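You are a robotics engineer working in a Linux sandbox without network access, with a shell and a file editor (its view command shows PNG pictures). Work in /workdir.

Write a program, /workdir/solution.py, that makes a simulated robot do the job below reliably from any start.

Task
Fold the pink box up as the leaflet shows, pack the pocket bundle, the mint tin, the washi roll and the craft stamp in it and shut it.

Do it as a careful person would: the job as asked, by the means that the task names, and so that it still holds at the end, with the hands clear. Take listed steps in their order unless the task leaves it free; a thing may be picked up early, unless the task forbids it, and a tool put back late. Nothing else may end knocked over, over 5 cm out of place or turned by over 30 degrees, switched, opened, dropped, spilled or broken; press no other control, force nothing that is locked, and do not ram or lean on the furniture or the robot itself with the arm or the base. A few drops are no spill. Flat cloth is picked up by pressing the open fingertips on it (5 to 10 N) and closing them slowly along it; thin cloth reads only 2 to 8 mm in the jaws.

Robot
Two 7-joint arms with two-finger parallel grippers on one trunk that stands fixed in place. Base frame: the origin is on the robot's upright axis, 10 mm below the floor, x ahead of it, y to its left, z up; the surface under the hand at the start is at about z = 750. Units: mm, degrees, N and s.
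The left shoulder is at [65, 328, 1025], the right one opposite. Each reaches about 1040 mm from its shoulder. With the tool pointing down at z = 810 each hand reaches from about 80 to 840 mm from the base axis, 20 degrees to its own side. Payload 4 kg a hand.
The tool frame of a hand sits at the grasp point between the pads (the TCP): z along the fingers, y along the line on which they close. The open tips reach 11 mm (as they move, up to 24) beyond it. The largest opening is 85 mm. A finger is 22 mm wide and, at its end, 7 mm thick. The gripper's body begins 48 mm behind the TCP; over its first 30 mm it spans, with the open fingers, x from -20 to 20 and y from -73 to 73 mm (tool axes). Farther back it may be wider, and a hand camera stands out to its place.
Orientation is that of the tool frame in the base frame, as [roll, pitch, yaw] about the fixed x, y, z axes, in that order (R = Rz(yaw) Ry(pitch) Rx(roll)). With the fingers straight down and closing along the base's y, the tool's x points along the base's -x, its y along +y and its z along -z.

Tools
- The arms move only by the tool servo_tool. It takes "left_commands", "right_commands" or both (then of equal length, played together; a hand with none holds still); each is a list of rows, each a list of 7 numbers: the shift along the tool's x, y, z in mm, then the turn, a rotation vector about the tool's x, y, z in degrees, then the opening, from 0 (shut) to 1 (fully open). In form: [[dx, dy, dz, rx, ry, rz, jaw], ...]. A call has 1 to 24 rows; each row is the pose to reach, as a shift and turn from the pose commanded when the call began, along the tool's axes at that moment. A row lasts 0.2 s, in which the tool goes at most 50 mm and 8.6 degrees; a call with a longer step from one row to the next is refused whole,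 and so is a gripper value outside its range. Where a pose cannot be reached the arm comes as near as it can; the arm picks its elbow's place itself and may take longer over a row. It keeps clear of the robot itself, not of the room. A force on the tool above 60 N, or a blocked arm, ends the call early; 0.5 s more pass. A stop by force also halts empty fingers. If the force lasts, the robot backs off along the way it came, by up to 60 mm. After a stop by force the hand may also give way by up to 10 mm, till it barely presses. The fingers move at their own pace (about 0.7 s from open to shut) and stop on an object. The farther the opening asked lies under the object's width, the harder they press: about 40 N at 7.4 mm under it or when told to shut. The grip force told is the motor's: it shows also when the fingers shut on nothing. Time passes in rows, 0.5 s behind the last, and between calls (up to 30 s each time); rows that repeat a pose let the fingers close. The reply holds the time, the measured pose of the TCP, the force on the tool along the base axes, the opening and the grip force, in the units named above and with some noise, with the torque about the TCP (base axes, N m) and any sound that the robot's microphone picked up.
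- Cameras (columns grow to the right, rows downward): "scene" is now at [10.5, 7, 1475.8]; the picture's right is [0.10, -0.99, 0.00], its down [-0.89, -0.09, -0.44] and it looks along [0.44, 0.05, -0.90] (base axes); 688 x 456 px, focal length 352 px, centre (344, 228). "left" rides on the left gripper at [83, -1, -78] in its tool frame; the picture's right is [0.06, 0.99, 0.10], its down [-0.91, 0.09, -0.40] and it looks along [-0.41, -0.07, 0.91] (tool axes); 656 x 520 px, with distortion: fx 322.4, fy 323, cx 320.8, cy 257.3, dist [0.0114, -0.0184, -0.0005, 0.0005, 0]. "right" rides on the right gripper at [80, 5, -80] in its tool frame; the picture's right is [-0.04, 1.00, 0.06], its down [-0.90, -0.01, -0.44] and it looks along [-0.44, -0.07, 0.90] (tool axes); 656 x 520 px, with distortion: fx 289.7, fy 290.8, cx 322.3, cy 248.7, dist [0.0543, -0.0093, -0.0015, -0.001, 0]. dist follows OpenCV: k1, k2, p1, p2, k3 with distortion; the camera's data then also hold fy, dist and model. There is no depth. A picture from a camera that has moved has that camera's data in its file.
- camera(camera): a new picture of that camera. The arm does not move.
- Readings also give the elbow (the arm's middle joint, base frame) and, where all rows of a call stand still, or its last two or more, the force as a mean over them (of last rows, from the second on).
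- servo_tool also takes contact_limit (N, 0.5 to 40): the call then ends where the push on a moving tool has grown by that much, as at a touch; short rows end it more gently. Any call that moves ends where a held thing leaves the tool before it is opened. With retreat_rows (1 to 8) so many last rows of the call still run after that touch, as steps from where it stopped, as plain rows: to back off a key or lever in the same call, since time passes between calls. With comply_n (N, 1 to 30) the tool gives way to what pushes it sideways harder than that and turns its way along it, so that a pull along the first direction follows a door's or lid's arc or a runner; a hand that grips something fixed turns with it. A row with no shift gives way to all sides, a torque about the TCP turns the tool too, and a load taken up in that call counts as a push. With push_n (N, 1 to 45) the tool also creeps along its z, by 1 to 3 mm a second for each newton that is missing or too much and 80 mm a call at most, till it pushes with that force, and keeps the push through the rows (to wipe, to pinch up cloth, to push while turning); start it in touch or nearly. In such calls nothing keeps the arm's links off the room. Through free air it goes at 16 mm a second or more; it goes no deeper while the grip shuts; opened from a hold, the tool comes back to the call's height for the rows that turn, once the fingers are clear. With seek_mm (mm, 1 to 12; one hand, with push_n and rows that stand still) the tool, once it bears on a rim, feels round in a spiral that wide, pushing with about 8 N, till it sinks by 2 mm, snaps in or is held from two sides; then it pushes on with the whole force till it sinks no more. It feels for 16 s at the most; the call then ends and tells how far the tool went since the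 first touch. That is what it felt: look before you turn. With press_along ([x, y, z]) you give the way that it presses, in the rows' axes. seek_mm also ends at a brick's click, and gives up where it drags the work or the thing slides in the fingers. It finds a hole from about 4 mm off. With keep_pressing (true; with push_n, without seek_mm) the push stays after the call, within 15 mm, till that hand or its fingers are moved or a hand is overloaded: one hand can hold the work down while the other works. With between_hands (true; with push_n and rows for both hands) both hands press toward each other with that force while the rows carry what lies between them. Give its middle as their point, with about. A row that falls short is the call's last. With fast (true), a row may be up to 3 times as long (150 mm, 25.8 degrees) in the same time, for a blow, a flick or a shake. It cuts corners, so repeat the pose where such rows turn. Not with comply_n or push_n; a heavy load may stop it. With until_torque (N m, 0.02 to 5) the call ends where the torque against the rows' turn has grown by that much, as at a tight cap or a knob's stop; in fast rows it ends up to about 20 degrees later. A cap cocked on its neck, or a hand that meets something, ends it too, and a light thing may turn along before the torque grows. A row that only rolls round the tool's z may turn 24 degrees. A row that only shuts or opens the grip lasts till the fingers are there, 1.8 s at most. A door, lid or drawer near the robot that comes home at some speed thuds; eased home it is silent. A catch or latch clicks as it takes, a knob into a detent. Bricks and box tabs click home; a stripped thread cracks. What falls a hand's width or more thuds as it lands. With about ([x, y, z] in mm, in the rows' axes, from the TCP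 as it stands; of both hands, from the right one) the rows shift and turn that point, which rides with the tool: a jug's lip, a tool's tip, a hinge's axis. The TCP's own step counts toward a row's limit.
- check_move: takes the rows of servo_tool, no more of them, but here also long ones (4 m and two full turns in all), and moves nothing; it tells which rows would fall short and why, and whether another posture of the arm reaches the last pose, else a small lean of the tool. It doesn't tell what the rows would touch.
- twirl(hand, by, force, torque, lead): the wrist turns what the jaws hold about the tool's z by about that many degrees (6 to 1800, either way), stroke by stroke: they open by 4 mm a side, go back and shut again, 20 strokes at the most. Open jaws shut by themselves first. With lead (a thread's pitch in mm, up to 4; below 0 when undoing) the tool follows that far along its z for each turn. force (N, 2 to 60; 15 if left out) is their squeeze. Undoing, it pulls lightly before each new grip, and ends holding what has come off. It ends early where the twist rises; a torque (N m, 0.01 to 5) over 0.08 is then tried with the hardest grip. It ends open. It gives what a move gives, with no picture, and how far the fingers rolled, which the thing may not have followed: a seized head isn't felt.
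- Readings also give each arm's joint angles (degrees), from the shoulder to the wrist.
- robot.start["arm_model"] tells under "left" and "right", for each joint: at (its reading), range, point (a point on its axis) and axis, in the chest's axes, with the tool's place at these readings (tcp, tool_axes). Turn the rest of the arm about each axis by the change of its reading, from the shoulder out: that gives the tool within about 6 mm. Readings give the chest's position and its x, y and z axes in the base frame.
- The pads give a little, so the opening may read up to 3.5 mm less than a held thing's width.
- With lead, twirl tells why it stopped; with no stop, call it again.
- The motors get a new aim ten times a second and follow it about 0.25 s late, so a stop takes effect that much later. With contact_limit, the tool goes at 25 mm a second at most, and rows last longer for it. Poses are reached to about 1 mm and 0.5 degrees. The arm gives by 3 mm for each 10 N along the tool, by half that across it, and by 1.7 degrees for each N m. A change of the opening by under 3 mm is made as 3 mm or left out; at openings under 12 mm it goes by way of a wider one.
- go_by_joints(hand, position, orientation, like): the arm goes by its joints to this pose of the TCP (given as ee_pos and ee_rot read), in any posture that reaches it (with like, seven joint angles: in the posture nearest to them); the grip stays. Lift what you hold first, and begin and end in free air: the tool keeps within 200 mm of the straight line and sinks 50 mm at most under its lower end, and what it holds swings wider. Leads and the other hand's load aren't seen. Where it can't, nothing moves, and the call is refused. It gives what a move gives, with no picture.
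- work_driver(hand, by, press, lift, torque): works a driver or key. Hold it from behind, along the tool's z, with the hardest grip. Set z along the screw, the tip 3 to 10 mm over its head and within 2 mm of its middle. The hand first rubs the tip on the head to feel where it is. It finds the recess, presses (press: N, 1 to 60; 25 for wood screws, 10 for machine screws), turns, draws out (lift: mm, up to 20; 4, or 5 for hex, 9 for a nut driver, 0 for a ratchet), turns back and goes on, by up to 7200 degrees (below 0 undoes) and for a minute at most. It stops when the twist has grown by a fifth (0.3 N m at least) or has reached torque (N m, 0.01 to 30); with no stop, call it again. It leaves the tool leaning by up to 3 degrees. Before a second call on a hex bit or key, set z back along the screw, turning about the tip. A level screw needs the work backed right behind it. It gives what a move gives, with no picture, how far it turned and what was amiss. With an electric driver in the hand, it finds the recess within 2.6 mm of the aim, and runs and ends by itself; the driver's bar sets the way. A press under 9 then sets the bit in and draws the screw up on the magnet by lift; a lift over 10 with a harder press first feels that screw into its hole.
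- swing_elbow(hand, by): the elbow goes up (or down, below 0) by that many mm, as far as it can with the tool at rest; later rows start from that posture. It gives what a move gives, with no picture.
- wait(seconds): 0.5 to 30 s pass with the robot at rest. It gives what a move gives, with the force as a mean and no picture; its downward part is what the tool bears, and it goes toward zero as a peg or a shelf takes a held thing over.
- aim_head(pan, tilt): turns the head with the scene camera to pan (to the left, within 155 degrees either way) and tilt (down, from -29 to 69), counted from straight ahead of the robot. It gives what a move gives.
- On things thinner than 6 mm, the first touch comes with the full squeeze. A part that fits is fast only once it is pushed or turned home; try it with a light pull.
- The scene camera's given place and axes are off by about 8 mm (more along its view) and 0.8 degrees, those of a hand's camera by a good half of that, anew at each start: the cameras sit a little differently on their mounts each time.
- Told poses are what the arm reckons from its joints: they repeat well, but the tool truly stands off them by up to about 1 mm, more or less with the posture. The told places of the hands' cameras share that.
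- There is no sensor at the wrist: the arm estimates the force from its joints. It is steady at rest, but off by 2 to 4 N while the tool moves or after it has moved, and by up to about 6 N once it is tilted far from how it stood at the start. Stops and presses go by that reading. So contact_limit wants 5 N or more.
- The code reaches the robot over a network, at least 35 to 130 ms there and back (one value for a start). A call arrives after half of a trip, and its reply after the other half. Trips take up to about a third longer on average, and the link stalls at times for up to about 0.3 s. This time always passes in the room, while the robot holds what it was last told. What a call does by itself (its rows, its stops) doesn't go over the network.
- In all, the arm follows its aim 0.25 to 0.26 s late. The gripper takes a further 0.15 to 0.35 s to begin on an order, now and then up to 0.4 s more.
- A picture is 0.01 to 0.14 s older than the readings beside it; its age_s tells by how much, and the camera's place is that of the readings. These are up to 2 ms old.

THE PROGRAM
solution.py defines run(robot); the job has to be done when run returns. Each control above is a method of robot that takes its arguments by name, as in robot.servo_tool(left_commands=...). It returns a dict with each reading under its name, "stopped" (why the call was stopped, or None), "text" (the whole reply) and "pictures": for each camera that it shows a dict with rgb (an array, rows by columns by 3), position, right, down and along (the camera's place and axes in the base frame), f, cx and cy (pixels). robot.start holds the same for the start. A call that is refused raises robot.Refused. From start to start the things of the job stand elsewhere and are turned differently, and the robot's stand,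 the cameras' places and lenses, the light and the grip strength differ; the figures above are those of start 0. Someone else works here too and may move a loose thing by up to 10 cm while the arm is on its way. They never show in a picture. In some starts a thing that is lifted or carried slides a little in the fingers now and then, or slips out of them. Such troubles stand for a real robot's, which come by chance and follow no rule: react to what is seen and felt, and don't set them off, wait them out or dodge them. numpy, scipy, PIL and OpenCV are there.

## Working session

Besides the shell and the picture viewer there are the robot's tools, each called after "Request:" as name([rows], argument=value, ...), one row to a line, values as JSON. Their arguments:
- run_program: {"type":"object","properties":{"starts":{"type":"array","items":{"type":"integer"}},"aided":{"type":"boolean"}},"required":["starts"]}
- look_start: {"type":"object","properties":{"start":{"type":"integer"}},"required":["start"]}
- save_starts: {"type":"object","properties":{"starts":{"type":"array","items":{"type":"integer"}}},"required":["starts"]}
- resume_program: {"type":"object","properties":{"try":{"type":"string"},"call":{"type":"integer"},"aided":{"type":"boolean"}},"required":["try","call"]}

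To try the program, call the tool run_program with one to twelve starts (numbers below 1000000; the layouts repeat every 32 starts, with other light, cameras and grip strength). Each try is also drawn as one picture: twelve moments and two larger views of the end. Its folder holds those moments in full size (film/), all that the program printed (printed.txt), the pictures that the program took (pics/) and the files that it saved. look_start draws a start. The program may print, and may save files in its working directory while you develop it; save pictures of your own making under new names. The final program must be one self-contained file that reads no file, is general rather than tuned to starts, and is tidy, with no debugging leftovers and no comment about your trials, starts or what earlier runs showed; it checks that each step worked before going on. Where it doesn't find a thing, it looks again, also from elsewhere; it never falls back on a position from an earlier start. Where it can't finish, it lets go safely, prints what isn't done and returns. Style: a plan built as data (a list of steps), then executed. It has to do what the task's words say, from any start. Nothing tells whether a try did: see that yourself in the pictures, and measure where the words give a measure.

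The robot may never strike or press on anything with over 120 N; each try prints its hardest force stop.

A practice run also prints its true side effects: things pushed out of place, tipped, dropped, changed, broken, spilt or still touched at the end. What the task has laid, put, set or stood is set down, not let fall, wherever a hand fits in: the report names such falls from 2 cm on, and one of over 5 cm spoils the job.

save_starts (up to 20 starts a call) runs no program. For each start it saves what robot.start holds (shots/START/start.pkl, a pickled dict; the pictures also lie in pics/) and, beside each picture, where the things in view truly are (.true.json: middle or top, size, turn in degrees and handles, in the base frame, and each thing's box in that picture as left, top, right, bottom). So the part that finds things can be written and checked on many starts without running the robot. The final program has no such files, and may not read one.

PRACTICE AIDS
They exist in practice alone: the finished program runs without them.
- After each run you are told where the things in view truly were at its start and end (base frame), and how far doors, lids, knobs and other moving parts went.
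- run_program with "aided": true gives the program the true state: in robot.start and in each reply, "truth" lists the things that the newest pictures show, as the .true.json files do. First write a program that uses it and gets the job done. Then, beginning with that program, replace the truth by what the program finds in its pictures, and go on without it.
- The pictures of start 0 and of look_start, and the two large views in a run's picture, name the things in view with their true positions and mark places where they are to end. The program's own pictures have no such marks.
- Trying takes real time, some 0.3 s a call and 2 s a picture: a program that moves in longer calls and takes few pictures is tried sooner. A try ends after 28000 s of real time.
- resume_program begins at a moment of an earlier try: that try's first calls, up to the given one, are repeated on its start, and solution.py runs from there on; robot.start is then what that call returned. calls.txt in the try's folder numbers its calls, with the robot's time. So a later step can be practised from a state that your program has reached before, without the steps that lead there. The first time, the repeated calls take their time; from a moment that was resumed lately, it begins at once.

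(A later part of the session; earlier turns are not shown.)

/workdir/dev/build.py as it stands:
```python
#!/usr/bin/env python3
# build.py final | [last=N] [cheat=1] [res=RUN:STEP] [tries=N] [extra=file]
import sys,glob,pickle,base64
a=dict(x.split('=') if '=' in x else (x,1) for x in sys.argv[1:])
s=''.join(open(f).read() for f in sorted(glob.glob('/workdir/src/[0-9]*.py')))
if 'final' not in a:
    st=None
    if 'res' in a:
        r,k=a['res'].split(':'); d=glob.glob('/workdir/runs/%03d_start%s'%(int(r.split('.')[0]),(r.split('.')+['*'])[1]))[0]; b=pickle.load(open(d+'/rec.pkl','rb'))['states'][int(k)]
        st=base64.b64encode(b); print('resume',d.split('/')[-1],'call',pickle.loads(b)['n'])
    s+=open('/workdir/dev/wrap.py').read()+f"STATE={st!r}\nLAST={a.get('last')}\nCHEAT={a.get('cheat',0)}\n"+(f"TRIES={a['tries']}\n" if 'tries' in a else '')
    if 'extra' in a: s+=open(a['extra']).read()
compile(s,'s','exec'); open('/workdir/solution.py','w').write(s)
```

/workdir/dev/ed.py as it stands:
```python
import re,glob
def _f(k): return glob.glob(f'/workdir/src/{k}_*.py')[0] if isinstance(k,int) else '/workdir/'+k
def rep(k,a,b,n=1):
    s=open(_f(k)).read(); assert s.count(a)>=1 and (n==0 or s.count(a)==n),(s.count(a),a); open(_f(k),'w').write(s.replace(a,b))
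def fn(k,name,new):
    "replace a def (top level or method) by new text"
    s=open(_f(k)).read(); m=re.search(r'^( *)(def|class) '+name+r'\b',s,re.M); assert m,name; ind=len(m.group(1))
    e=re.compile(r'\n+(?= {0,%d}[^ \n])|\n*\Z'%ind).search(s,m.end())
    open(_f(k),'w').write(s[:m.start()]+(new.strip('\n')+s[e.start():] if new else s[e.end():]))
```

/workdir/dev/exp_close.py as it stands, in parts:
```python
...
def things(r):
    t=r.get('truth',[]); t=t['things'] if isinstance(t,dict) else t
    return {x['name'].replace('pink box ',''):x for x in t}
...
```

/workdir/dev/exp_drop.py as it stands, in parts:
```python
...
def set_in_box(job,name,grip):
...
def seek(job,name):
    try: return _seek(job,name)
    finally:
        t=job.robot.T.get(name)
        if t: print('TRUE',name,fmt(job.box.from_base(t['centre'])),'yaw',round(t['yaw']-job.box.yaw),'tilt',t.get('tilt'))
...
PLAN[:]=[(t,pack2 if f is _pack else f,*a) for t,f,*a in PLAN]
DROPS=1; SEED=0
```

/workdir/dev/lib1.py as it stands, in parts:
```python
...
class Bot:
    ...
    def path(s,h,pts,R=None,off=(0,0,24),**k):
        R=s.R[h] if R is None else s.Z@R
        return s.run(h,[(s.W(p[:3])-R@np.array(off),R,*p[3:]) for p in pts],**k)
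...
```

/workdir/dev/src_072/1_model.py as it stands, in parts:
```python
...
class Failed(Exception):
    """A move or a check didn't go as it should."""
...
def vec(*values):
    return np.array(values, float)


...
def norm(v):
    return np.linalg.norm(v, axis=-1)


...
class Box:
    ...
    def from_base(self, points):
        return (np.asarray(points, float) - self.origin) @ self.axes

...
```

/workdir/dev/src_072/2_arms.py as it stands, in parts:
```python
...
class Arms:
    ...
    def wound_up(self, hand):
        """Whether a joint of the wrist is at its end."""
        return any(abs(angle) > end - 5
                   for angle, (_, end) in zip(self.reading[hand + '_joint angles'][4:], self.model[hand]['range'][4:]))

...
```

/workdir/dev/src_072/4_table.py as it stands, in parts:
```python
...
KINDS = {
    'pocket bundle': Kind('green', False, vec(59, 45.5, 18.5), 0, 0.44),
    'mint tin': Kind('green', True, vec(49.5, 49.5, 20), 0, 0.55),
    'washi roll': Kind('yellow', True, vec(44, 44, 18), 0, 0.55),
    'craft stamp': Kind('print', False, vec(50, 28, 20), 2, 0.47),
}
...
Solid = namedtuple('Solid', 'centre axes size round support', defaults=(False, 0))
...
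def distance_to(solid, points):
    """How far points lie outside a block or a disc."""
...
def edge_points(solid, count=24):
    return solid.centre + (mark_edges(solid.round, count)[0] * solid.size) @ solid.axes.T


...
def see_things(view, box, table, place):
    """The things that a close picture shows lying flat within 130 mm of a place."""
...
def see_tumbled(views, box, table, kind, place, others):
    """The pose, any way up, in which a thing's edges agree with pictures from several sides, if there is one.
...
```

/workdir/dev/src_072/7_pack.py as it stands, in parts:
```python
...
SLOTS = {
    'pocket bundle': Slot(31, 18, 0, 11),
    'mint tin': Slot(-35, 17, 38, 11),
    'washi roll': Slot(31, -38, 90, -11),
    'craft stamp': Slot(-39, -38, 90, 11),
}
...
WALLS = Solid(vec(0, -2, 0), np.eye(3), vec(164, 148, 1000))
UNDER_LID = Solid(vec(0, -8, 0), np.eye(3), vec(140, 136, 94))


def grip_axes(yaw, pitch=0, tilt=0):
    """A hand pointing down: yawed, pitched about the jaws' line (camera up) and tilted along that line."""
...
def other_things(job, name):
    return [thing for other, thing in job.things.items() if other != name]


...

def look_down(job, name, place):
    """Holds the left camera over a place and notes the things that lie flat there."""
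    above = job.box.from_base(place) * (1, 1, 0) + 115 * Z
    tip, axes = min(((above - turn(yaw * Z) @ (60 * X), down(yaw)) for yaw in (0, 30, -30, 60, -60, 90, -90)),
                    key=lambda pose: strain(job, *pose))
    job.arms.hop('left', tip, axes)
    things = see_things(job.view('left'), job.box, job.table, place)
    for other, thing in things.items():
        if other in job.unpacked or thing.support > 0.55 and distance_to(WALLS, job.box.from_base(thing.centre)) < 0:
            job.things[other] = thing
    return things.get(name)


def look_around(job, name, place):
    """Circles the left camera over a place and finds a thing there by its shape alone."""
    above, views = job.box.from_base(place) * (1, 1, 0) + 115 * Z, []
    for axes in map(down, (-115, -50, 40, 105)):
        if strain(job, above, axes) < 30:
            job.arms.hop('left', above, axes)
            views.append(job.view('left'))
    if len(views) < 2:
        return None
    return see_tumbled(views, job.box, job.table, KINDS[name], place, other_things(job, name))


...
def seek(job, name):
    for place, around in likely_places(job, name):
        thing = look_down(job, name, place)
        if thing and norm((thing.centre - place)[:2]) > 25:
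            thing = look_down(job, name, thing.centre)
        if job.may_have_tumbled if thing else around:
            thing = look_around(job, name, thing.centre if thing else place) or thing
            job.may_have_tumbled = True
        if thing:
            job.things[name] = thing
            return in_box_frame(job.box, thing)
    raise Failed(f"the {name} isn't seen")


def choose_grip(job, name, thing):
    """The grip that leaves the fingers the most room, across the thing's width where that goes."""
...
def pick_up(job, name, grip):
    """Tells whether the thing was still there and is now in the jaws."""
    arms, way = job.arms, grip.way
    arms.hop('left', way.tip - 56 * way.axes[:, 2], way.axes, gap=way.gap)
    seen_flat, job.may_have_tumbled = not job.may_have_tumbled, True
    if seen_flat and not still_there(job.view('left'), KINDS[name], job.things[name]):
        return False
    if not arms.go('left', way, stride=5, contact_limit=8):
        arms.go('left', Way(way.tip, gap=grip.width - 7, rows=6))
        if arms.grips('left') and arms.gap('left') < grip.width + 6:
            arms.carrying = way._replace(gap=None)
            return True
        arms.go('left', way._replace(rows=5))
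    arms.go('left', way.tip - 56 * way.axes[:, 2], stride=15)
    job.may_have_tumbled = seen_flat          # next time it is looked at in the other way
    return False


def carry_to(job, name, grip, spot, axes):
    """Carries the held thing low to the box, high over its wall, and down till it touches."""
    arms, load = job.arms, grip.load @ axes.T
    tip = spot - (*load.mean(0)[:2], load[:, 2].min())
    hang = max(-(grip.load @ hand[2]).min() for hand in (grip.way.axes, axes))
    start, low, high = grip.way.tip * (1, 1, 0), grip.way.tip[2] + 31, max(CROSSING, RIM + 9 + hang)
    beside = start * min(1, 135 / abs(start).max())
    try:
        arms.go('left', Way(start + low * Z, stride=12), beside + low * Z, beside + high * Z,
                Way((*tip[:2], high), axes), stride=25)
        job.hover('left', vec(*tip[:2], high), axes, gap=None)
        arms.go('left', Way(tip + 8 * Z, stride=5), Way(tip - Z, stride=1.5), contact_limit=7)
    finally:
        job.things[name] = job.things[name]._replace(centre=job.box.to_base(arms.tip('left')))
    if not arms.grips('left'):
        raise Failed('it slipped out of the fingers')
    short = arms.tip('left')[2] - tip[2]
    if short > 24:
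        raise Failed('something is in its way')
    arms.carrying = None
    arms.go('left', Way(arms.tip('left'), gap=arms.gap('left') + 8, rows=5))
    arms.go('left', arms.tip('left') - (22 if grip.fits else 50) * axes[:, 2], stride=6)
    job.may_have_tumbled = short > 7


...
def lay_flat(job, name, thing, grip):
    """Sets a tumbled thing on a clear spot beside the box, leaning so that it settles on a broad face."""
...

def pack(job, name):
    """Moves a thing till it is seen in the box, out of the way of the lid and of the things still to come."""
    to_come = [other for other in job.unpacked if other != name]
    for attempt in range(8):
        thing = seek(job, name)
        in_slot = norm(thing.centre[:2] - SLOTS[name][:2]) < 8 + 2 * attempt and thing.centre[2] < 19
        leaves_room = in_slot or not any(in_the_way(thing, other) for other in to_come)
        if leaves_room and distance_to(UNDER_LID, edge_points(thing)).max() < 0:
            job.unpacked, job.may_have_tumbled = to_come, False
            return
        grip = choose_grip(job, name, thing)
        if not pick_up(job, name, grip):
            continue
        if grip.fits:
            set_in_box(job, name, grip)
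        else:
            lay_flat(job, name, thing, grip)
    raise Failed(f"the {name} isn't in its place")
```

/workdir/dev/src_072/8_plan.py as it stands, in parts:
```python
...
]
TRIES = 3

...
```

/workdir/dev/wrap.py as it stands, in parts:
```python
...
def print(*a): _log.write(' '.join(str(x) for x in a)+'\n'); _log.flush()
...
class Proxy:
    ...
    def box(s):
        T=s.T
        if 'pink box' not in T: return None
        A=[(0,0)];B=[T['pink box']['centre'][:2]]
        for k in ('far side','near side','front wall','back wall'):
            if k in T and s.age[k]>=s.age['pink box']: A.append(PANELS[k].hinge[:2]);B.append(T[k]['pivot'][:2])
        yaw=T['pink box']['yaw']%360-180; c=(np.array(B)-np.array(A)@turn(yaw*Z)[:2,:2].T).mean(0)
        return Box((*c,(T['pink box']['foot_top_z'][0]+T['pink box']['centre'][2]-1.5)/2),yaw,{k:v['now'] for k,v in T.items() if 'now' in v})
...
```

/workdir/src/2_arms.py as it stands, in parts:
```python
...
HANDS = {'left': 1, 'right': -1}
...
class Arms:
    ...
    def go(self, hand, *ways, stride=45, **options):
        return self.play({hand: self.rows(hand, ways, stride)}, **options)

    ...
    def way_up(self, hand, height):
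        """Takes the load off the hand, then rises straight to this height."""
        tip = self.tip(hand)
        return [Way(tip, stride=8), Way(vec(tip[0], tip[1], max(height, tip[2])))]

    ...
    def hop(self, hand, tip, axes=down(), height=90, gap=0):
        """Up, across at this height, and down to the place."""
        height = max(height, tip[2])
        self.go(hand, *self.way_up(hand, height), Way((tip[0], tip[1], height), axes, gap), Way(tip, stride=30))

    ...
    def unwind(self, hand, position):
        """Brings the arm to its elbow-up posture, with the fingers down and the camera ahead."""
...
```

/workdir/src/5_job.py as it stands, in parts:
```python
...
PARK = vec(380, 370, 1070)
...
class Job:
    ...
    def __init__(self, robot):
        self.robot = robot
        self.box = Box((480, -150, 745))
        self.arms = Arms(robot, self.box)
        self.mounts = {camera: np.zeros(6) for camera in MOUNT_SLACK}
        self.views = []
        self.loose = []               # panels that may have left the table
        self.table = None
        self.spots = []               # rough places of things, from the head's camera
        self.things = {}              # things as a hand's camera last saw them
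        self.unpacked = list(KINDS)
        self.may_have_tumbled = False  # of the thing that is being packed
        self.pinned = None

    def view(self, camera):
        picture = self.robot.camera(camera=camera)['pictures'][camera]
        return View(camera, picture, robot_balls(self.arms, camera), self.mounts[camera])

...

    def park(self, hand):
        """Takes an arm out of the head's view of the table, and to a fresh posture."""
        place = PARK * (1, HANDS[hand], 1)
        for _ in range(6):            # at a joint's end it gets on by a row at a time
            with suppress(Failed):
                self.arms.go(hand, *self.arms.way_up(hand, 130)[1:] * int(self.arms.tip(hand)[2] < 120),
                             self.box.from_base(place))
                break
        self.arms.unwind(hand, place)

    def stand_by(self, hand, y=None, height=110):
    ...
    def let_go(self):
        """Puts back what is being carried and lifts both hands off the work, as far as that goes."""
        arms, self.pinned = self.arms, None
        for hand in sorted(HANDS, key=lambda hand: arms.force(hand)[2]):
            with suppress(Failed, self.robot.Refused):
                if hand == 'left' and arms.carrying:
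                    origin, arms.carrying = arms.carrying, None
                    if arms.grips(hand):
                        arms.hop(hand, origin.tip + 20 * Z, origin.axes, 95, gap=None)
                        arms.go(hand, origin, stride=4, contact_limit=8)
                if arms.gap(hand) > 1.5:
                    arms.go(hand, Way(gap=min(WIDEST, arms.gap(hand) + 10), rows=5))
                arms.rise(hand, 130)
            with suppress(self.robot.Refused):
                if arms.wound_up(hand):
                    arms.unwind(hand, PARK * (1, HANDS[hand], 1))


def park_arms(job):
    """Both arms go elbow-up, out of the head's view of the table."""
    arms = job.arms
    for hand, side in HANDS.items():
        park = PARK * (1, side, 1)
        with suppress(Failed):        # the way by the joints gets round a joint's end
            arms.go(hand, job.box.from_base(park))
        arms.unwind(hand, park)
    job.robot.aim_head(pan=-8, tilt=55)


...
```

```bash
cd /workdir && grep -A1 "out of reach" runs/066_start0/log.txt | cut -c1-200 | head -40; echo; grep -B8 -m1 "out of reach" runs/066_start0/log.txt | cut -c1-200; grep -A1 "out of reach" runs/066_start4/log.txt | cut -c1-200 | head -30
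cat > solution.py <<'E'
def run(robot):
    r=robot.start
    print(r['text'])
    print(r['left_joint angles'],r['left_elbow'],r['left_ee_pos'],r['left_ee_rot'])
E
```

```text
  #358 NOTE left hand out of reach, approached as far as the arm can: row 15 (row 15: joint 6, 7 at its end (1 is at the shoulder); short by 2.0 mm and 8.0 degrees)
    .358 l[26.9,50.8,104.0] F[-1,1,-0] g72.5/0 
--
  #362 NOTE left hand out of reach, approached as far as the arm can: row 3 (row 3: joint 6, 7 at its end (1 is at the shoulder); short by 3.0 mm and 8.0 degrees)
    .362 l[26.9,52.5,118.8] F[-1,0,1] 
--
  #365 NOTE left hand out of reach, approached as far as the arm can: row 3 (row 3: joint 6, 7 at its end (1 is at the shoulder); short by 11.0 mm and 8.0 degrees)
    .365 l[27.1,54.2,129.6] F[-1,0,1] 
--
  #368 NOTE left hand out of reach, approached as far as the arm can: row 3 (row 3: joint 6, 7 at its end (1 is at the shoulder); short by 11.0 mm and 7.0 degrees)
    .368 l[26.8,55.9,129.5] F[-1,-1,0] 
--
  #371 NOTE left hand out of reach, approached as far as the arm can: row 3 (row 3: joint 6, 7 at its end (1 is at the shoulder); short by 11.0 mm and 7.0 degrees)
    .371 l[26.9,57.0,129.5] F[-1,1,0] 
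--
  #374 NOTE left hand out of reach, approached as far as the arm can: row 3 (row 3: joint 6, 7 at its end (1 is at the shoulder); short by 7.0 mm and 7.0 degrees)
    .374 l[26.1,58.3,129.7] F[-2,0,1] 
--
  #377 NOTE left hand out of reach, approached as far as the arm can: row 3 (row 3: joint 6, 7 at its end (1 is at the shoulder); short by 7.0 mm and 7.0 degrees)
    .377 l[25.3,59.5,129.4] F[-1,0,-1] 
--
  #380 NOTE left hand out of reach, approached as far as the arm can: row 3 (row 3: joint 6, 7 at its end (1 is at the shoulder); short by 7.0 mm and 7.0 degrees)
    .380 l[25.6,60.7,129.4] F[-0,1,1] 
--
  #383 NOTE left hand out of reach, approached as far as the arm can: row 3 (row 3: joint 6, 7 at its end (1 is at the shoulder); short by 7.0 mm and 7.0 degrees)
    .383 l[25.0,62.1,129.4] F[-1,-1,-0] 
--
  #386 NOTE left hand out of reach, approached as far as the arm can: row 3 (row 3: joint 6, 7 at its end (1 is at the shoulder); short by 7.0 mm and 7.0 degrees)
    .386 l[24.9,63.3,128.0] F[-1,-1,-1] 
--
  #389 NOTE left hand out of reach, approached as far as the arm can: row 3 (row 3: joint 6, 7 at its end (1 is at the shoulder); short by 7.0 mm and 7.0 degrees)
    .389 l[26.8,65.1,131.6] F[-1,0,0] 

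  thing #349 at [40,53] roll 0.81[2,-3]
    .350 l[40.1,52.8,114.4] F[-2,0,-1] 
    .352 l[39.9,52.7,114.6] F[-2,-1,-0] 
    .354 l[40.4,52.3,114.4] F[-1,0,0] 
    .356 l[40.3,52.4,114.8] F[-1,0,-0] 
3D #357 bundle s52 [23,52,30] tilt86/90 e[-1,-1,3] 16s
TRUE pocket bundle [24,52,27] yaw 1 tilt 90
  grip cost 60 w63 gap72 pitch0 fits0 [23,52,30] y [-0.99,-0.04,-0.11]
  #358 NOTE left hand out of reach, approached as far as the arm can: row 15 (row 15: joint 6, 7 at its end (1 is at the shoulder); short by 2.0 mm and 8.0 degrees)
  #395 NOTE left hand out of reach, approached as far as the arm can: row 14 (row 14: joint 6, 7 at its end (1 is at the shoulder); short by 1.0 mm and 7.0 degrees)
    .395 l[-19.7,268.1,113.1] F[0,-0,-3] 
--
  #404 NOTE left hand out of reach, approached as far as the arm can: row 14 (row 14: joint 6, 7 at its end (1 is at the shoulder); short by 1.0 mm and 7.0 degrees)
    .404 l[-20.6,266.9,114.8] F[-1,0,-1] 
--
  #411 NOTE left hand out of reach, approached as far as the arm can: row 6 (row 6: joint 6, 7 at its end (1 is at the shoulder); short by 7.0 mm and 4.0 degrees)
    .411 l[82.3,261.5,98.9] F[-2,1,1] g65.5/0 
--
  #417 NOTE left hand out of reach, approached as far as the arm can: row 6 (row 6: joint 6, 7 at its end (1 is at the shoulder); short by 8.0 mm and 4.0 degrees)
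    .417 l[80.0,260.7,100.9] F[2,-1,-0] g67.9/0 
--
  #423 NOTE left hand out of reach, approached as far as the arm can: row 6 (row 6: joint 6, 7 at its end (1 is at the shoulder); short by 8.0 mm and 4.0 degrees)
    .423 l[80.4,260.0,100.6] F[-1,-1,0] g67.7/0 
--
  #429 NOTE left hand out of reach, approached as far as the arm can: row 4 (row 4: joint 6, 7 at its end (1 is at the shoulder); short by 7.0 mm and 8.0 degrees)
    .429 l[54.7,162.4,118.0] F[-0,-0,0] g64.1/0 
--
  #435 NOTE left hand out of reach, approached as far as the arm can: row 4 (row 4: joint 6, 7 at its end (1 is at the shoulder); short by 7.0 mm and 9.0 degrees)
    .435 l[56.2,161.2,119.3] F[-1,-0,1] g64.3/0 
--
  #441 NOTE left hand out of reach, approached as far as the arm can: row 4 (row 4: joint 6, 7 at its end (1 is at the shoulder); short by 7.0 mm and 9.0 degrees)
    .441 l[56.1,158.5,117.9] F[-1,-0,2] g64.8/0 
--
  #462 NOTE left hand out of reach, approached as far as the arm can: row 10 (row 10: joint 6, 7 at its end (1 is at the shoulder); short by 1.0 mm and 5.0 degrees)
    .462 l[-39.3,138.4,114.9] F[0,0,-0] 
--
  #471 NOTE left hand out of reach, approached as far as the arm can: row 10 (row 10: joint 6, 7 at its end (1 is at the shoulder); short by 2.0 mm and 4.0 degrees)
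    .471 l[-40.9,139.1,114.9] F[1,-1,0] 
--
```

Request:
resume_program(try="072_start149", call=528)

```text
start 149: the program ran to its end; ended at 1069 s after 0 calls; force stops 0; side effects: swap stamp is still touched; picture: runs/073_start149/film.png
truly, at the start (base frame, mm): pink box middle [416.0, -172.0, 747.0], turned 177.0 degrees; pocket bundle middle [392.0, 211.0, 755.0], turned 126.0 degrees; pink box inside top [416.0, -174.0, 749.0], turned 177.0 degrees; mint tin middle [368.0, 126.0, 757.0], turned 10.0 degrees; washi roll middle [523.0, 84.0, 755.0], turned 19.0 degrees; craft stamp middle [487.0, 272.0, 756.0], turned 93.0 degrees; pink box left side middle [522.0, -177.0, 747.0], turned to -0.0 degrees (shut 90.0, open 0.0); pink box left front ear middle [527.0, -75.0, 747.0], turned to -0.0 degrees (shut 90.0, open 0.0); pink box left back ear middle [517.0, -278.0, 747.0], turned to 0.0 degrees (shut 90.0, open 0.0); pink box front wall middle [421.0, -71.0, 747.0], turned to -0.0 degrees (shut 90.0, open 0.0); pink box back wall middle [411.0, -273.0, 747.0], turned to -0.0 degrees (shut 90.0, open 0.0); pink box wall top middle [423.0, -43.0, 747.0], turned to -0.0 degrees (shut 90.0, open 0.0); leaflet middle [774.0, -195.0, 879.0], turned -104.0 degrees; pink box inner wall middle [424.0, -15.0, 747.0], turned to 0.0 degrees (shut 90.0, open 0.0); pink box right side middle [310.0, -167.0, 747.0], turned to -0.0 degrees (shut 90.0, open 0.0); pink box left lid wing middle [502.0, -377.0, 747.0], turned to 0.0 degrees (shut 90.0, open 0.0)
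truly, at the end (base frame, mm): pink box middle [406.0, -84.0, 747.0], turned -178.0 degrees; pocket bundle middle [437.0, -63.0, 758.0], turned -176.0 degrees; pink box inside top [406.0, -86.0, 749.0], turned -178.0 degrees; mint tin middle [373.0, -67.0, 760.0], turned -42.0 degrees; washi roll middle [442.0, -120.0, 758.0], turned 16.0 degrees; craft stamp middle [410.0, 26.0, 824.0], turned -163.0 degrees; pink box wall top middle [403.0, -11.0, 796.0], turned to 90.8 degrees (shut 90.0, open 0.0); pink box front wall middle [403.0, -7.0, 772.0], turned to 89.4 degrees (shut 90.0, open 0.0); pink box inner wall middle [403.0, -15.0, 772.0], turned to 88.3 degrees (shut 90.0, open 0.0); pink box left front ear middle [455.0, -9.0, 772.0], turned to 89.6 degrees (shut 90.0, open 0.0); pink box right front ear middle [351.0, -13.0, 772.0], turned to 89.6 degrees (shut 90.0, open 0.0); pink box left side middle [488.0, -81.0, 772.0], turned to 89.7 degrees (shut 90.0, open 0.0); pink box right side middle [325.0, -88.0, 772.0], turned to 89.7 degrees (shut 90.0, open 0.0); pink box left back ear middle [463.0, -155.0, 772.0], turned to 90.0 degrees (shut 90.0, open 0.0); pink box right back ear middle [355.0, -159.0, 772.0], turned to 90.6 degrees (shut 90.0, open 0.0); pink box lid flap middle [415.0, -292.0, 897.0], turned to 71.5 degrees (shut 90.0, open 0.0)
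truly, parts that move: pink box left side turns from 90 (shut) to 0 (open) degrees: -0 at the start, -0 to 144.2 on the way, 89.7 at the end; pink box left front ear turns from 90 (shut) to 0 (open) degrees: -0 at the start, -22.4 to 158.7 on the way, 89.6 at the end; pink box left back ear turns from 90 (shut) to 0 (open) degrees: 0 at the start, -22.4 to 157.7 on the way, 90 at the end; pink box front wall turns from 90 (shut) to 0 (open) degrees: -0 at the start, -0.1 to 91.6 on the way, 89.4 at the end; pink box back wall turns from 90 (shut) to 0 (open) degrees: -0 at the start, -0.1 to 43.3 on the way, 43 at the end; pink box wall top turns from 90 (shut) to 0 (open) degrees: -0 at the start, -0.1 to 94 on the way, 90.8 at the end; pink box inner wall turns from 90 (shut) to 0 (open) degrees: 0 at the start, 0 to 122.5 on the way, 88.3 at the end; pink box right side turns from 90 (shut) to 0 (open) degrees: -0 at the start, -0 to 142.7 on the way, 89.7 at the end
clock: 1069.2
left_ee_pos: [410.9, 25.7, 842.8]
left_ee_rot: [-178.7, 1.0, 16.7]
left_force: [-0.2, -0.1, 0.5]
left_ft_torque: [0.09, -0.05, 0.07]
left_finger_gap: 28.0
left_finger_force: 22.7
left_joint angles: [79.9, 88.9, 115.1, 99.3, 97.0, -115.4, -175.3]
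left_elbow: [148.2, -82.0, 1027.0]
left hand out of reach, approached as far as the arm can: row 9 (row 9: joint 6, 7 at its end (1 is at the shoulder); short by 4.0 mm and 2.0 degrees)
right_ee_pos: [381.2, -369.8, 1093.4]
right_ee_rot: [-179.9, 0.0, 0.0]
right_force: [-1.2, 1.7, -0.5]
right_ft_torque: [-0.52, -0.3, 0.05]
right_finger_gap: 0.0
right_finger_force: 21.3
right_joint angles: [15.6, 1.2, 23.7, 96.7, -0.5, 82.3, 8.2]
right_elbow: [72.0, -332.9, 1445.1]
left joints allow a turn about the tool's z of: [360.0, 0.0]
chest position: [0.1, 0.1, 1024.8]
chest axes: [[1.0, 0.0, 0.0], [0.0, 1.0, 0.0], [0.0, 0.0, 1.0]]
head pan, tilt: [-7.9, 55.0]
[79.9, 88.9, 115.1, 99.3, 97.0, -115.4, -175.3] [148.2, -82.0, 1027.0] [410.9, 25.7, 842.8] [-178.7, 1.0, 16.7]
```

```bash
cd /workdir && cat > dev/joints2.py <<'E'
import sys,glob,pickle,numpy as np
np.set_printoptions(precision=0,suppress=True,linewidth=170)
D={}
for r in sys.argv[1:]:
  for d in sorted(glob.glob('/workdir/runs/%03d_start%s'%(int(r.split('.')[0]),(r.split('.')+['*'])[1]))):
    try: S=pickle.load(open(d+'/rec.pkl','rb'))['states']
    except Exception: continue
    for k in S:
        s=pickle.loads(S[k]); r_=s['reading']
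        for h in ('left','right'): D.setdefault((h,k),[]).append([*r_[h+'_joint angles'],r_[h+'_elbow'][2]])
for k in sorted(D):
    a=np.array(D[k]); print(k,len(a),'min',a.min(0),'max',a.max(0))
E
python3 dev/joints2.py 59 60 61 62 71; ls runs | cut -c1-3 | uniq -c | tail -22
```

```text
('left', 0) 32 min [ -38.  -47.  -63.   47.  -20.   71. -162. 1318.] max [ 139.   39.   80.   92.   47.   99.  161. 1433.]
('left', 1) 32 min [ -28.    2.  -22.   99.   -0.   78.    6. 1445.] max [  -2.    3.    5.  100.    1.   78.    8. 1445.]
('left', 2) 32 min [ -28.    2.  -21.   98.   -0.   80.    6. 1445.] max [  -2.    3.    5.   98.    1.   80.    8. 1445.]
('left', 3) 32 min [ -77.    0.  -98.   95.   -1.   82.  -24. 1406.] max [  22.   26.   31.   97.   26.   89.    9. 1446.]
('left', 4) 32 min [ -76.    1.  -94.   94.   -0.   82.  -20. 1416.] max [  23.   23.   31.   97.   23.   87.    8. 1445.]
('left', 5) 32 min [  30.   36.  -49.   50.   -6.   49.  -90. 1247.] max [  66.   58.    8.   96.   42.   73.  -40. 1364.]
('left', 6) 32 min [ -73.    1. -100.   50.   -6.   49.  -90. 1247.] max [  66.   58.    8.   96.   42.   91.    8. 1445.]
('left', 7) 32 min [  11.   41.  -47.   65.  -19.    3.  -98. 1213.] max [  49.   64.   -8.  117.   55.   41.  -20. 1342.]
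('left', 8) 32 min [   6.   45.  -52.   50.  -23.   12.  -86. 1173.] max [  42.   70.  -11.  110.   51.   55.  -16. 1325.]
('left', 9) 32 min [   6.   45.  -52.   50.  -23.   12.  -86. 1173.] max [  42.   70.  -11.  110.   51.   54.  -16. 1325.]
('left', 10) 32 min [  13.   36.  -50.   24.   -7.   48.  -75. 1171.] max [  52.   70.    9.   97.   44.   87.  -25. 1368.]
('left', 11) 33 min [  13.   30.  -52.   57.   -4.   42.  -85. 1262.] max [  59.   56.    6.  109.   44.   70.  -31. 1389.]
('left', 12) 33 min [  -1.   31.  -71.   40.   13.   52.    3. 1219.] max [  36.   63.  -20.  104.   57.   83.   59. 1386.]
('left', 13) 33 min [   8.   31.  -60.   37.    1.   49.   11. 1208.] max [  47.   65.   -2.  101.   49.   84.   60. 1388.]
('left', 14) 33 min [ -67.    1.  -65.   95.   -1.   82.    2. 1444.] max [  14.    6.   21.   97.    5.   83.    8. 1445.]
('left', 15) 33 min [  37.   41.  -43.   30.   -8.   43.  -82. 1187.] max [  66.   68.    2.   88.   36.   75.  -46. 1344.]
('left', 16) 33 min [ -66.    1.  -64.   94.   -1.   82.    1. 1444.] max [  13.    6.   21.   97.    6.   83.    8. 1446.]
('left', 17) 33 min [  29.   47.  -33.   56.  -23.    3.  -84. 1185.] max [  60.   68.    1.  107.   40.   39.  -28. 1314.]
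('left', 18) 33 min [  20.   51.  -43.   35.  -27.   13.  -70. 1126.] max [  51.   76.   -5.  100.   34.   57.  -20. 1293.]
('left', 19) 33 min [  14.   38.  -25.   59.  -54.   14. -135. 1216.] max [  50.   63.   10.  118.    9.   52.  -72. 1356.]
('left', 20) 33 min [ -77.    1.  -94.   94.   -1.   82.  -20. 1415.] max [  16.   23.   24.   97.   22.   87.    9. 1445.]
('left', 21) 33 min [  16.   28.  -50.   46.  -14.   47. -158. 1248.] max [  59.   58.   22.  106.   40.   77.  -29. 1397.]
('left', 22) 32 min [  18.   23.  -51.   65.  -17.   43.  -86. 1296.] max [  67.   50.   28.  114.   39.   70.  -32. 1411.]
('left', 23) 31 min [  24.   32.  -46.   35.  -21.   51.  -75. 1220.] max [  64.   62.   31.   98.   38.   82.  -30. 1379.]
('left', 24) 31 min [  27.   28.  -58.   57.  -23.   48.  -87. 1272.] max [  76.   55.   36.  107.   46.   73.  -33. 1393.]
('left', 25) 6 min [  11.   30.  -26.   91.  -37.   52. -143. 1362.] max [  63.   37.   58.  117.   15.   54.  -74. 1389.]
('right', 0) 32 min [ -48.   16.  -82.   71.  -36.   70. -149. 1316.] max [  49.   47.   68.   91.   46.   89.  158. 1430.]
('right', 1) 32 min [ -28.    2.  -21.   99.   -0.   78.    6. 1445.] max [  -5.    3.    2.  100.    1.   78.    7. 1445.]
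('right', 2) 32 min [ -28.    1.  -21.   98.   -0.   80.    6. 1445.] max [  -5.    2.    3.   99.    1.   80.    8. 1445.]
('right', 3) 32 min [ -33.    1.  -27.   95.   -0.   82.    6. 1445.] max [   6.    3.   14.   97.    1.   83.    8. 1445.]
('right', 4) 32 min [ -31.    1.  -25.   95.   -0.   82.    6. 1445.] max [  -4.    3.    4.   96.    1.   83.    8. 1445.]
('right', 5) 32 min [ -24.   40.  -30.   75.  -28.   14.  -10. 1252.] max [   1.   58.   -5.  125.    2.   48.   31. 1346.]
('right', 6) 32 min [ -24.    1.  -30.   75.  -28.   16.  -10. 1252.] max [   1.   58.    5.  125.    2.   82.   31. 1445.]
('right', 7) 32 min [   1.   32.  -20.   36.   -6.   44.  -42. 1212.] max [  21.   64.    8.  104.   15.   80.   -6. 1382.]
('right', 8) 32 min [ -17.   21.  -22.   76.   -5.   35.  -33. 1319.] max [  11.   46.    7.  123.   16.   59.    7. 1418.]
('right', 9) 32 min [ -23.   14.  -25.   94.   -4.   29.  -38. 1360.] max [  13.   37.    6.  136.   16.   49.    7. 1434.]
('right', 10) 32 min [ -31.   39.  -32.   87.  -29.    4.  -15. 1278.] max [  -2.   53.  -12.  135.    6.   36.   34. 1355.]
('right', 11) 33 min [ -31.   39.  -32.   87.  -29.    4.  -15. 1278.] max [  -2.   53.  -12.  135.    6.   36.   34. 1355.]
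('right', 12) 33 min [ -34.   40.  -34.   88.  -30.    3.  -13. 1275.] max [  -5.   54.  -13.  135.    5.   36.   37. 1350.]
('right', 13) 33 min [ -10.   11.   -3.   88.  -14.   36.  -16. 1358.] max [  42.   38.   35.  133.    2.   55.   20. 1438.]
('right', 14) 33 min [ -10.    1.   -2.   96.   -1.   82.    7. 1445.] max [  34.    2.   42.   97.    0.   83.    9. 1445.]
('right', 15) 33 min [ -29.   37.  -10.   83.  -68.   33.   24. 1271.] max [  10.   54.   29.  131.  -26.   53.   77. 1359.]
('right', 16) 33 min [ -10.    0.   -3.   96.   -1.   82.    7. 1445.] max [  36.    2.   44.   97.    0.   82.    8. 1446.]
('right', 17) 33 min [  -5.   29.   -3.   51.  -23.   45.  -13. 1253.] max [  35.   57.   34.  109.    2.   72.   21. 1392.]
('right', 18) 33 min [  -1.   21.   22.   84.  -37.   39.  -79. 1324.] max [  46.   44.   62.  131.  -14.   58.  -37. 1415.]
('right', 19) 33 min [ -14.    4.    1.   82.  -14.   50.   -3. 1373.] max [  40.   34.   47.  126.   -0.   64.   32. 1444.]
('right', 20) 33 min [  -6.    1.    1.   96.   -1.   82.    7. 1445.] max [  37.    2.   46.   97.    0.   83.    9. 1445.]
('right', 21) 33 min [  -6.    1.    1.   96.   -1.   82.    7. 1445.] max [  37.    2.   46.   97.    0.   83.    9. 1445.]
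('right', 22) 32 min [  -6.    1.    1.   96.   -1.   82.    7. 1445.] max [  37.    2.   46.   97.    0.   83.    9. 1445.]
('right', 23) 31 min [  -6.    1.    1.   96.   -1.   82.    7. 1445.] max [  37.    2.   46.   97.    0.   83.    9. 1445.]
('right', 24) 31 min [  -6.    1.    1.   96.   -1.   82.    7. 1445.] max [  37.    2.   46.   97.    0.   83.    9. 1445.]
('right', 25) 6 min [  29.   17.   14.   96.  -23.   41.  -11. 1376.] max [  66.   33.   49.  128.  -10.   52.   17. 1427.]
      1 051
      1 052
      8 053
      4 055
      1 056
      1 057
      1 058
      1 059
      6 060
      8 061
      6 062
      8 063
     10 064
      1 065
     10 066
      1 067
      1 068
      8 069
      1 070
     12 071
      8 072
      1 073
```

```bash
cd /workdir && python3 - <<'E'
import sys; sys.path.insert(0,'dev')
from ed import *
fn(5,'park','''
    def park(self, hand):
        """Takes an arm out of the head's view of the table, and to a fresh posture."""
        place = PARK * (1, HANDS[hand], 1)
        for _ in range(4):            # at a joint's end a hand only gets on by a row at a time
            with suppress(Failed):
                self.arms.go(hand, self.arms.way_up(hand, 130)[-1], self.box.from_base(place))
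                break
        self.arms.unwind(hand, place)
''')
rep(5,'''            with suppress(self.robot.Refused):
                if arms.wound_up(hand):
                    arms.unwind(hand, PARK * (1, HANDS[hand], 1))
''','''        for hand in sorted(arms.cramped):
            with suppress(self.robot.Refused):
                self.park(hand)
''')
fn(5,'park_arms','''
def park_arms(job):
    for hand in HANDS:
        job.park(hand)
    job.robot.aim_head(pan=-8, tilt=55)
''')
rep(5,'''        self.unpacked = list(KINDS)
''','''        self.unpacked = list(KINDS)
        self.lifted = set()           # only these can be in the box
''')
rep(7,'''    things = see_things(job.view('left'), job.box, job.table, place)
    for other, thing in things.items():
        if other in job.unpacked or thing.support > 0.55 and distance_to(WALLS, job.box.from_base(thing.centre)) < 0:
            job.things[other] = thing
    return things.get(name)
''','''    things = {other: thing for other, thing in see_things(job.view('left'), job.box, job.table, place).items()
              if credible(job, other, thing) and (other in job.unpacked or thing.support > CLEARLY)}
    job.things.update(things)
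    return things.get(name)
''')
rep(7,'''def look_down(job''','''def credible(job, name, thing):
    """Whether a thing can be where it seems to be."""
    return name in (job.lifted if distance_to(WALLS, job.box.from_base(thing.centre)) < 0 else job.unpacked)


def look_down(job''')
rep(7,'''    if len(views) < 2:
        return None
    return see_tumbled(views, job.box, job.table, KINDS[name], place, other_things(job, name))
''','''    thing = views[1:] and see_tumbled(views, job.box, job.table, KINDS[name], place, other_things(job, name))
    return thing if thing and credible(job, name, thing) else None
''')
rep(7,'''            thing = look_around(job, name, thing.centre if thing else place) or thing
''','''            clear = thing if thing and thing.support > CLEARLY else None
            thing = look_around(job, name, thing.centre if thing else place) or clear
''')
rep(7,'''UNDER_LID = Solid(vec(0, -8, 0), np.eye(3), vec(140, 136, 94))
''','''UNDER_LID = Solid(vec(0, -8, 0), np.eye(3), vec(140, 136, 94))
CLEARLY = 0.56                # the support of an outline that leaves no doubt
RIGHT_ASIDE = (-70, -370, 325)
''')
rep(7,'''    arms, way = job.arms, grip.way
    arms.hop('left', way.tip - 56''','''    arms, way = job.arms, grip.way
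    arms.go('right', RIGHT_ASIDE)
    arms.hop('left', way.tip - 56''')
rep(7,'''            arms.carrying = way._replace(gap=None)
''','''            arms.carrying = way._replace(gap=None)
            job.lifted.add(name)
''')
rep(7,'''    carry_to(job, name, grip, spot, axes)


def in_the_way''','''    carry_to(job, name, grip, spot, axes)
    job.park('left')              # leaning so far may have flipped the wrist over


def in_the_way''')
fn(7,'pack','''
def pack(job, name):
    """Moves a thing till it is seen in the box, out of the way of the lid and of the things still to come.

    One that has slipped into the box is taken up and set down again, if the fingers can get at it.
    """
    to_come, set_down = [other for other in job.unpacked if other != name], False
    for attempt in range(8):
        thing = seek(job, name)
        in_slot = norm(thing.centre[:2] - SLOTS[name][:2]) < 8 + 2 * attempt and thing.centre[2] < 19
        leaves_room = in_slot or not any(in_the_way(thing, other) for other in to_come)
        if (set_down or attempt > 2) and leaves_room and distance_to(UNDER_LID, edge_points(thing)).max() < 0:
            job.unpacked, job.may_have_tumbled = to_come, False
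            return
        grip = choose_grip(job, name, thing)
        if not pick_up(job, name, grip):
            continue
        if grip.fits:
            set_in_box(job, name, grip)
            set_down = True
        else:
            lay_flat(job, name, thing, grip)
    raise Failed(f"the {name} isn't in its place")
''')
rep(8,'TRIES = 3','TRIES = 4')
E
grep -h "thing #" runs/071_start*/log.txt | grep -o "\(stamp\|bundle\|roll\|tin\) 0\.[0-9]*" | sort | uniq -c | awk '{printf "%s %s:%s  ",$2,$3,$1}'; python3 dev/build.py extra=dev/exp_drop.py; sed -i 's/DROPS=1; SEED=0/DROPS=1; SEED=5/' solution.py
```

```text
bundle 0.44:1  bundle 0.45:1  bundle 0.46:3  bundle 0.48:1  bundle 0.50:1  bundle 0.51:2  bundle 0.55:1  bundle 0.57:2  bundle 0.60:1  bundle 0.61:3  bundle 0.62:3  bundle 0.63:2  bundle 0.64:3  bundle 0.65:5  bundle 0.66:2  bundle 0.67:3  bundle 0.68:1  bundle 0.69:2  bundle 0.70:6  bundle 0.71:6  bundle 0.72:2  bundle 0.73:2  roll 0.55:1  roll 0.61:2  roll 0.63:3  roll 0.64:1  roll 0.66:3  roll 0.71:1  roll 0.76:2  roll 0.77:2  roll 0.78:2  roll 0.79:3  roll 0.80:7  roll 0.81:9  roll 0.82:4  roll 0.83:6  roll 0.84:4  roll 0.85:1  stamp 0.48:1  stamp 0.53:1  stamp 0.56:1  stamp 0.63:2  stamp 0.64:1  stamp 0.65:2  stamp 0.66:4  stamp 0.67:3  stamp 0.68:2  stamp 0.69:11  stamp 0.70:4  stamp 0.71:5  stamp 0.72:5  stamp 0.73:3  stamp 0.74:1  tin 0.64:1  tin 0.71:1  tin 0.72:1  tin 0.73:1  tin 0.74:3  tin 0.75:3  tin 0.76:6  tin 0.77:3  tin 0.78:7  tin 0.79:9  tin 0.80:19  tin 0.81:8  tin 0.82:4  
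```

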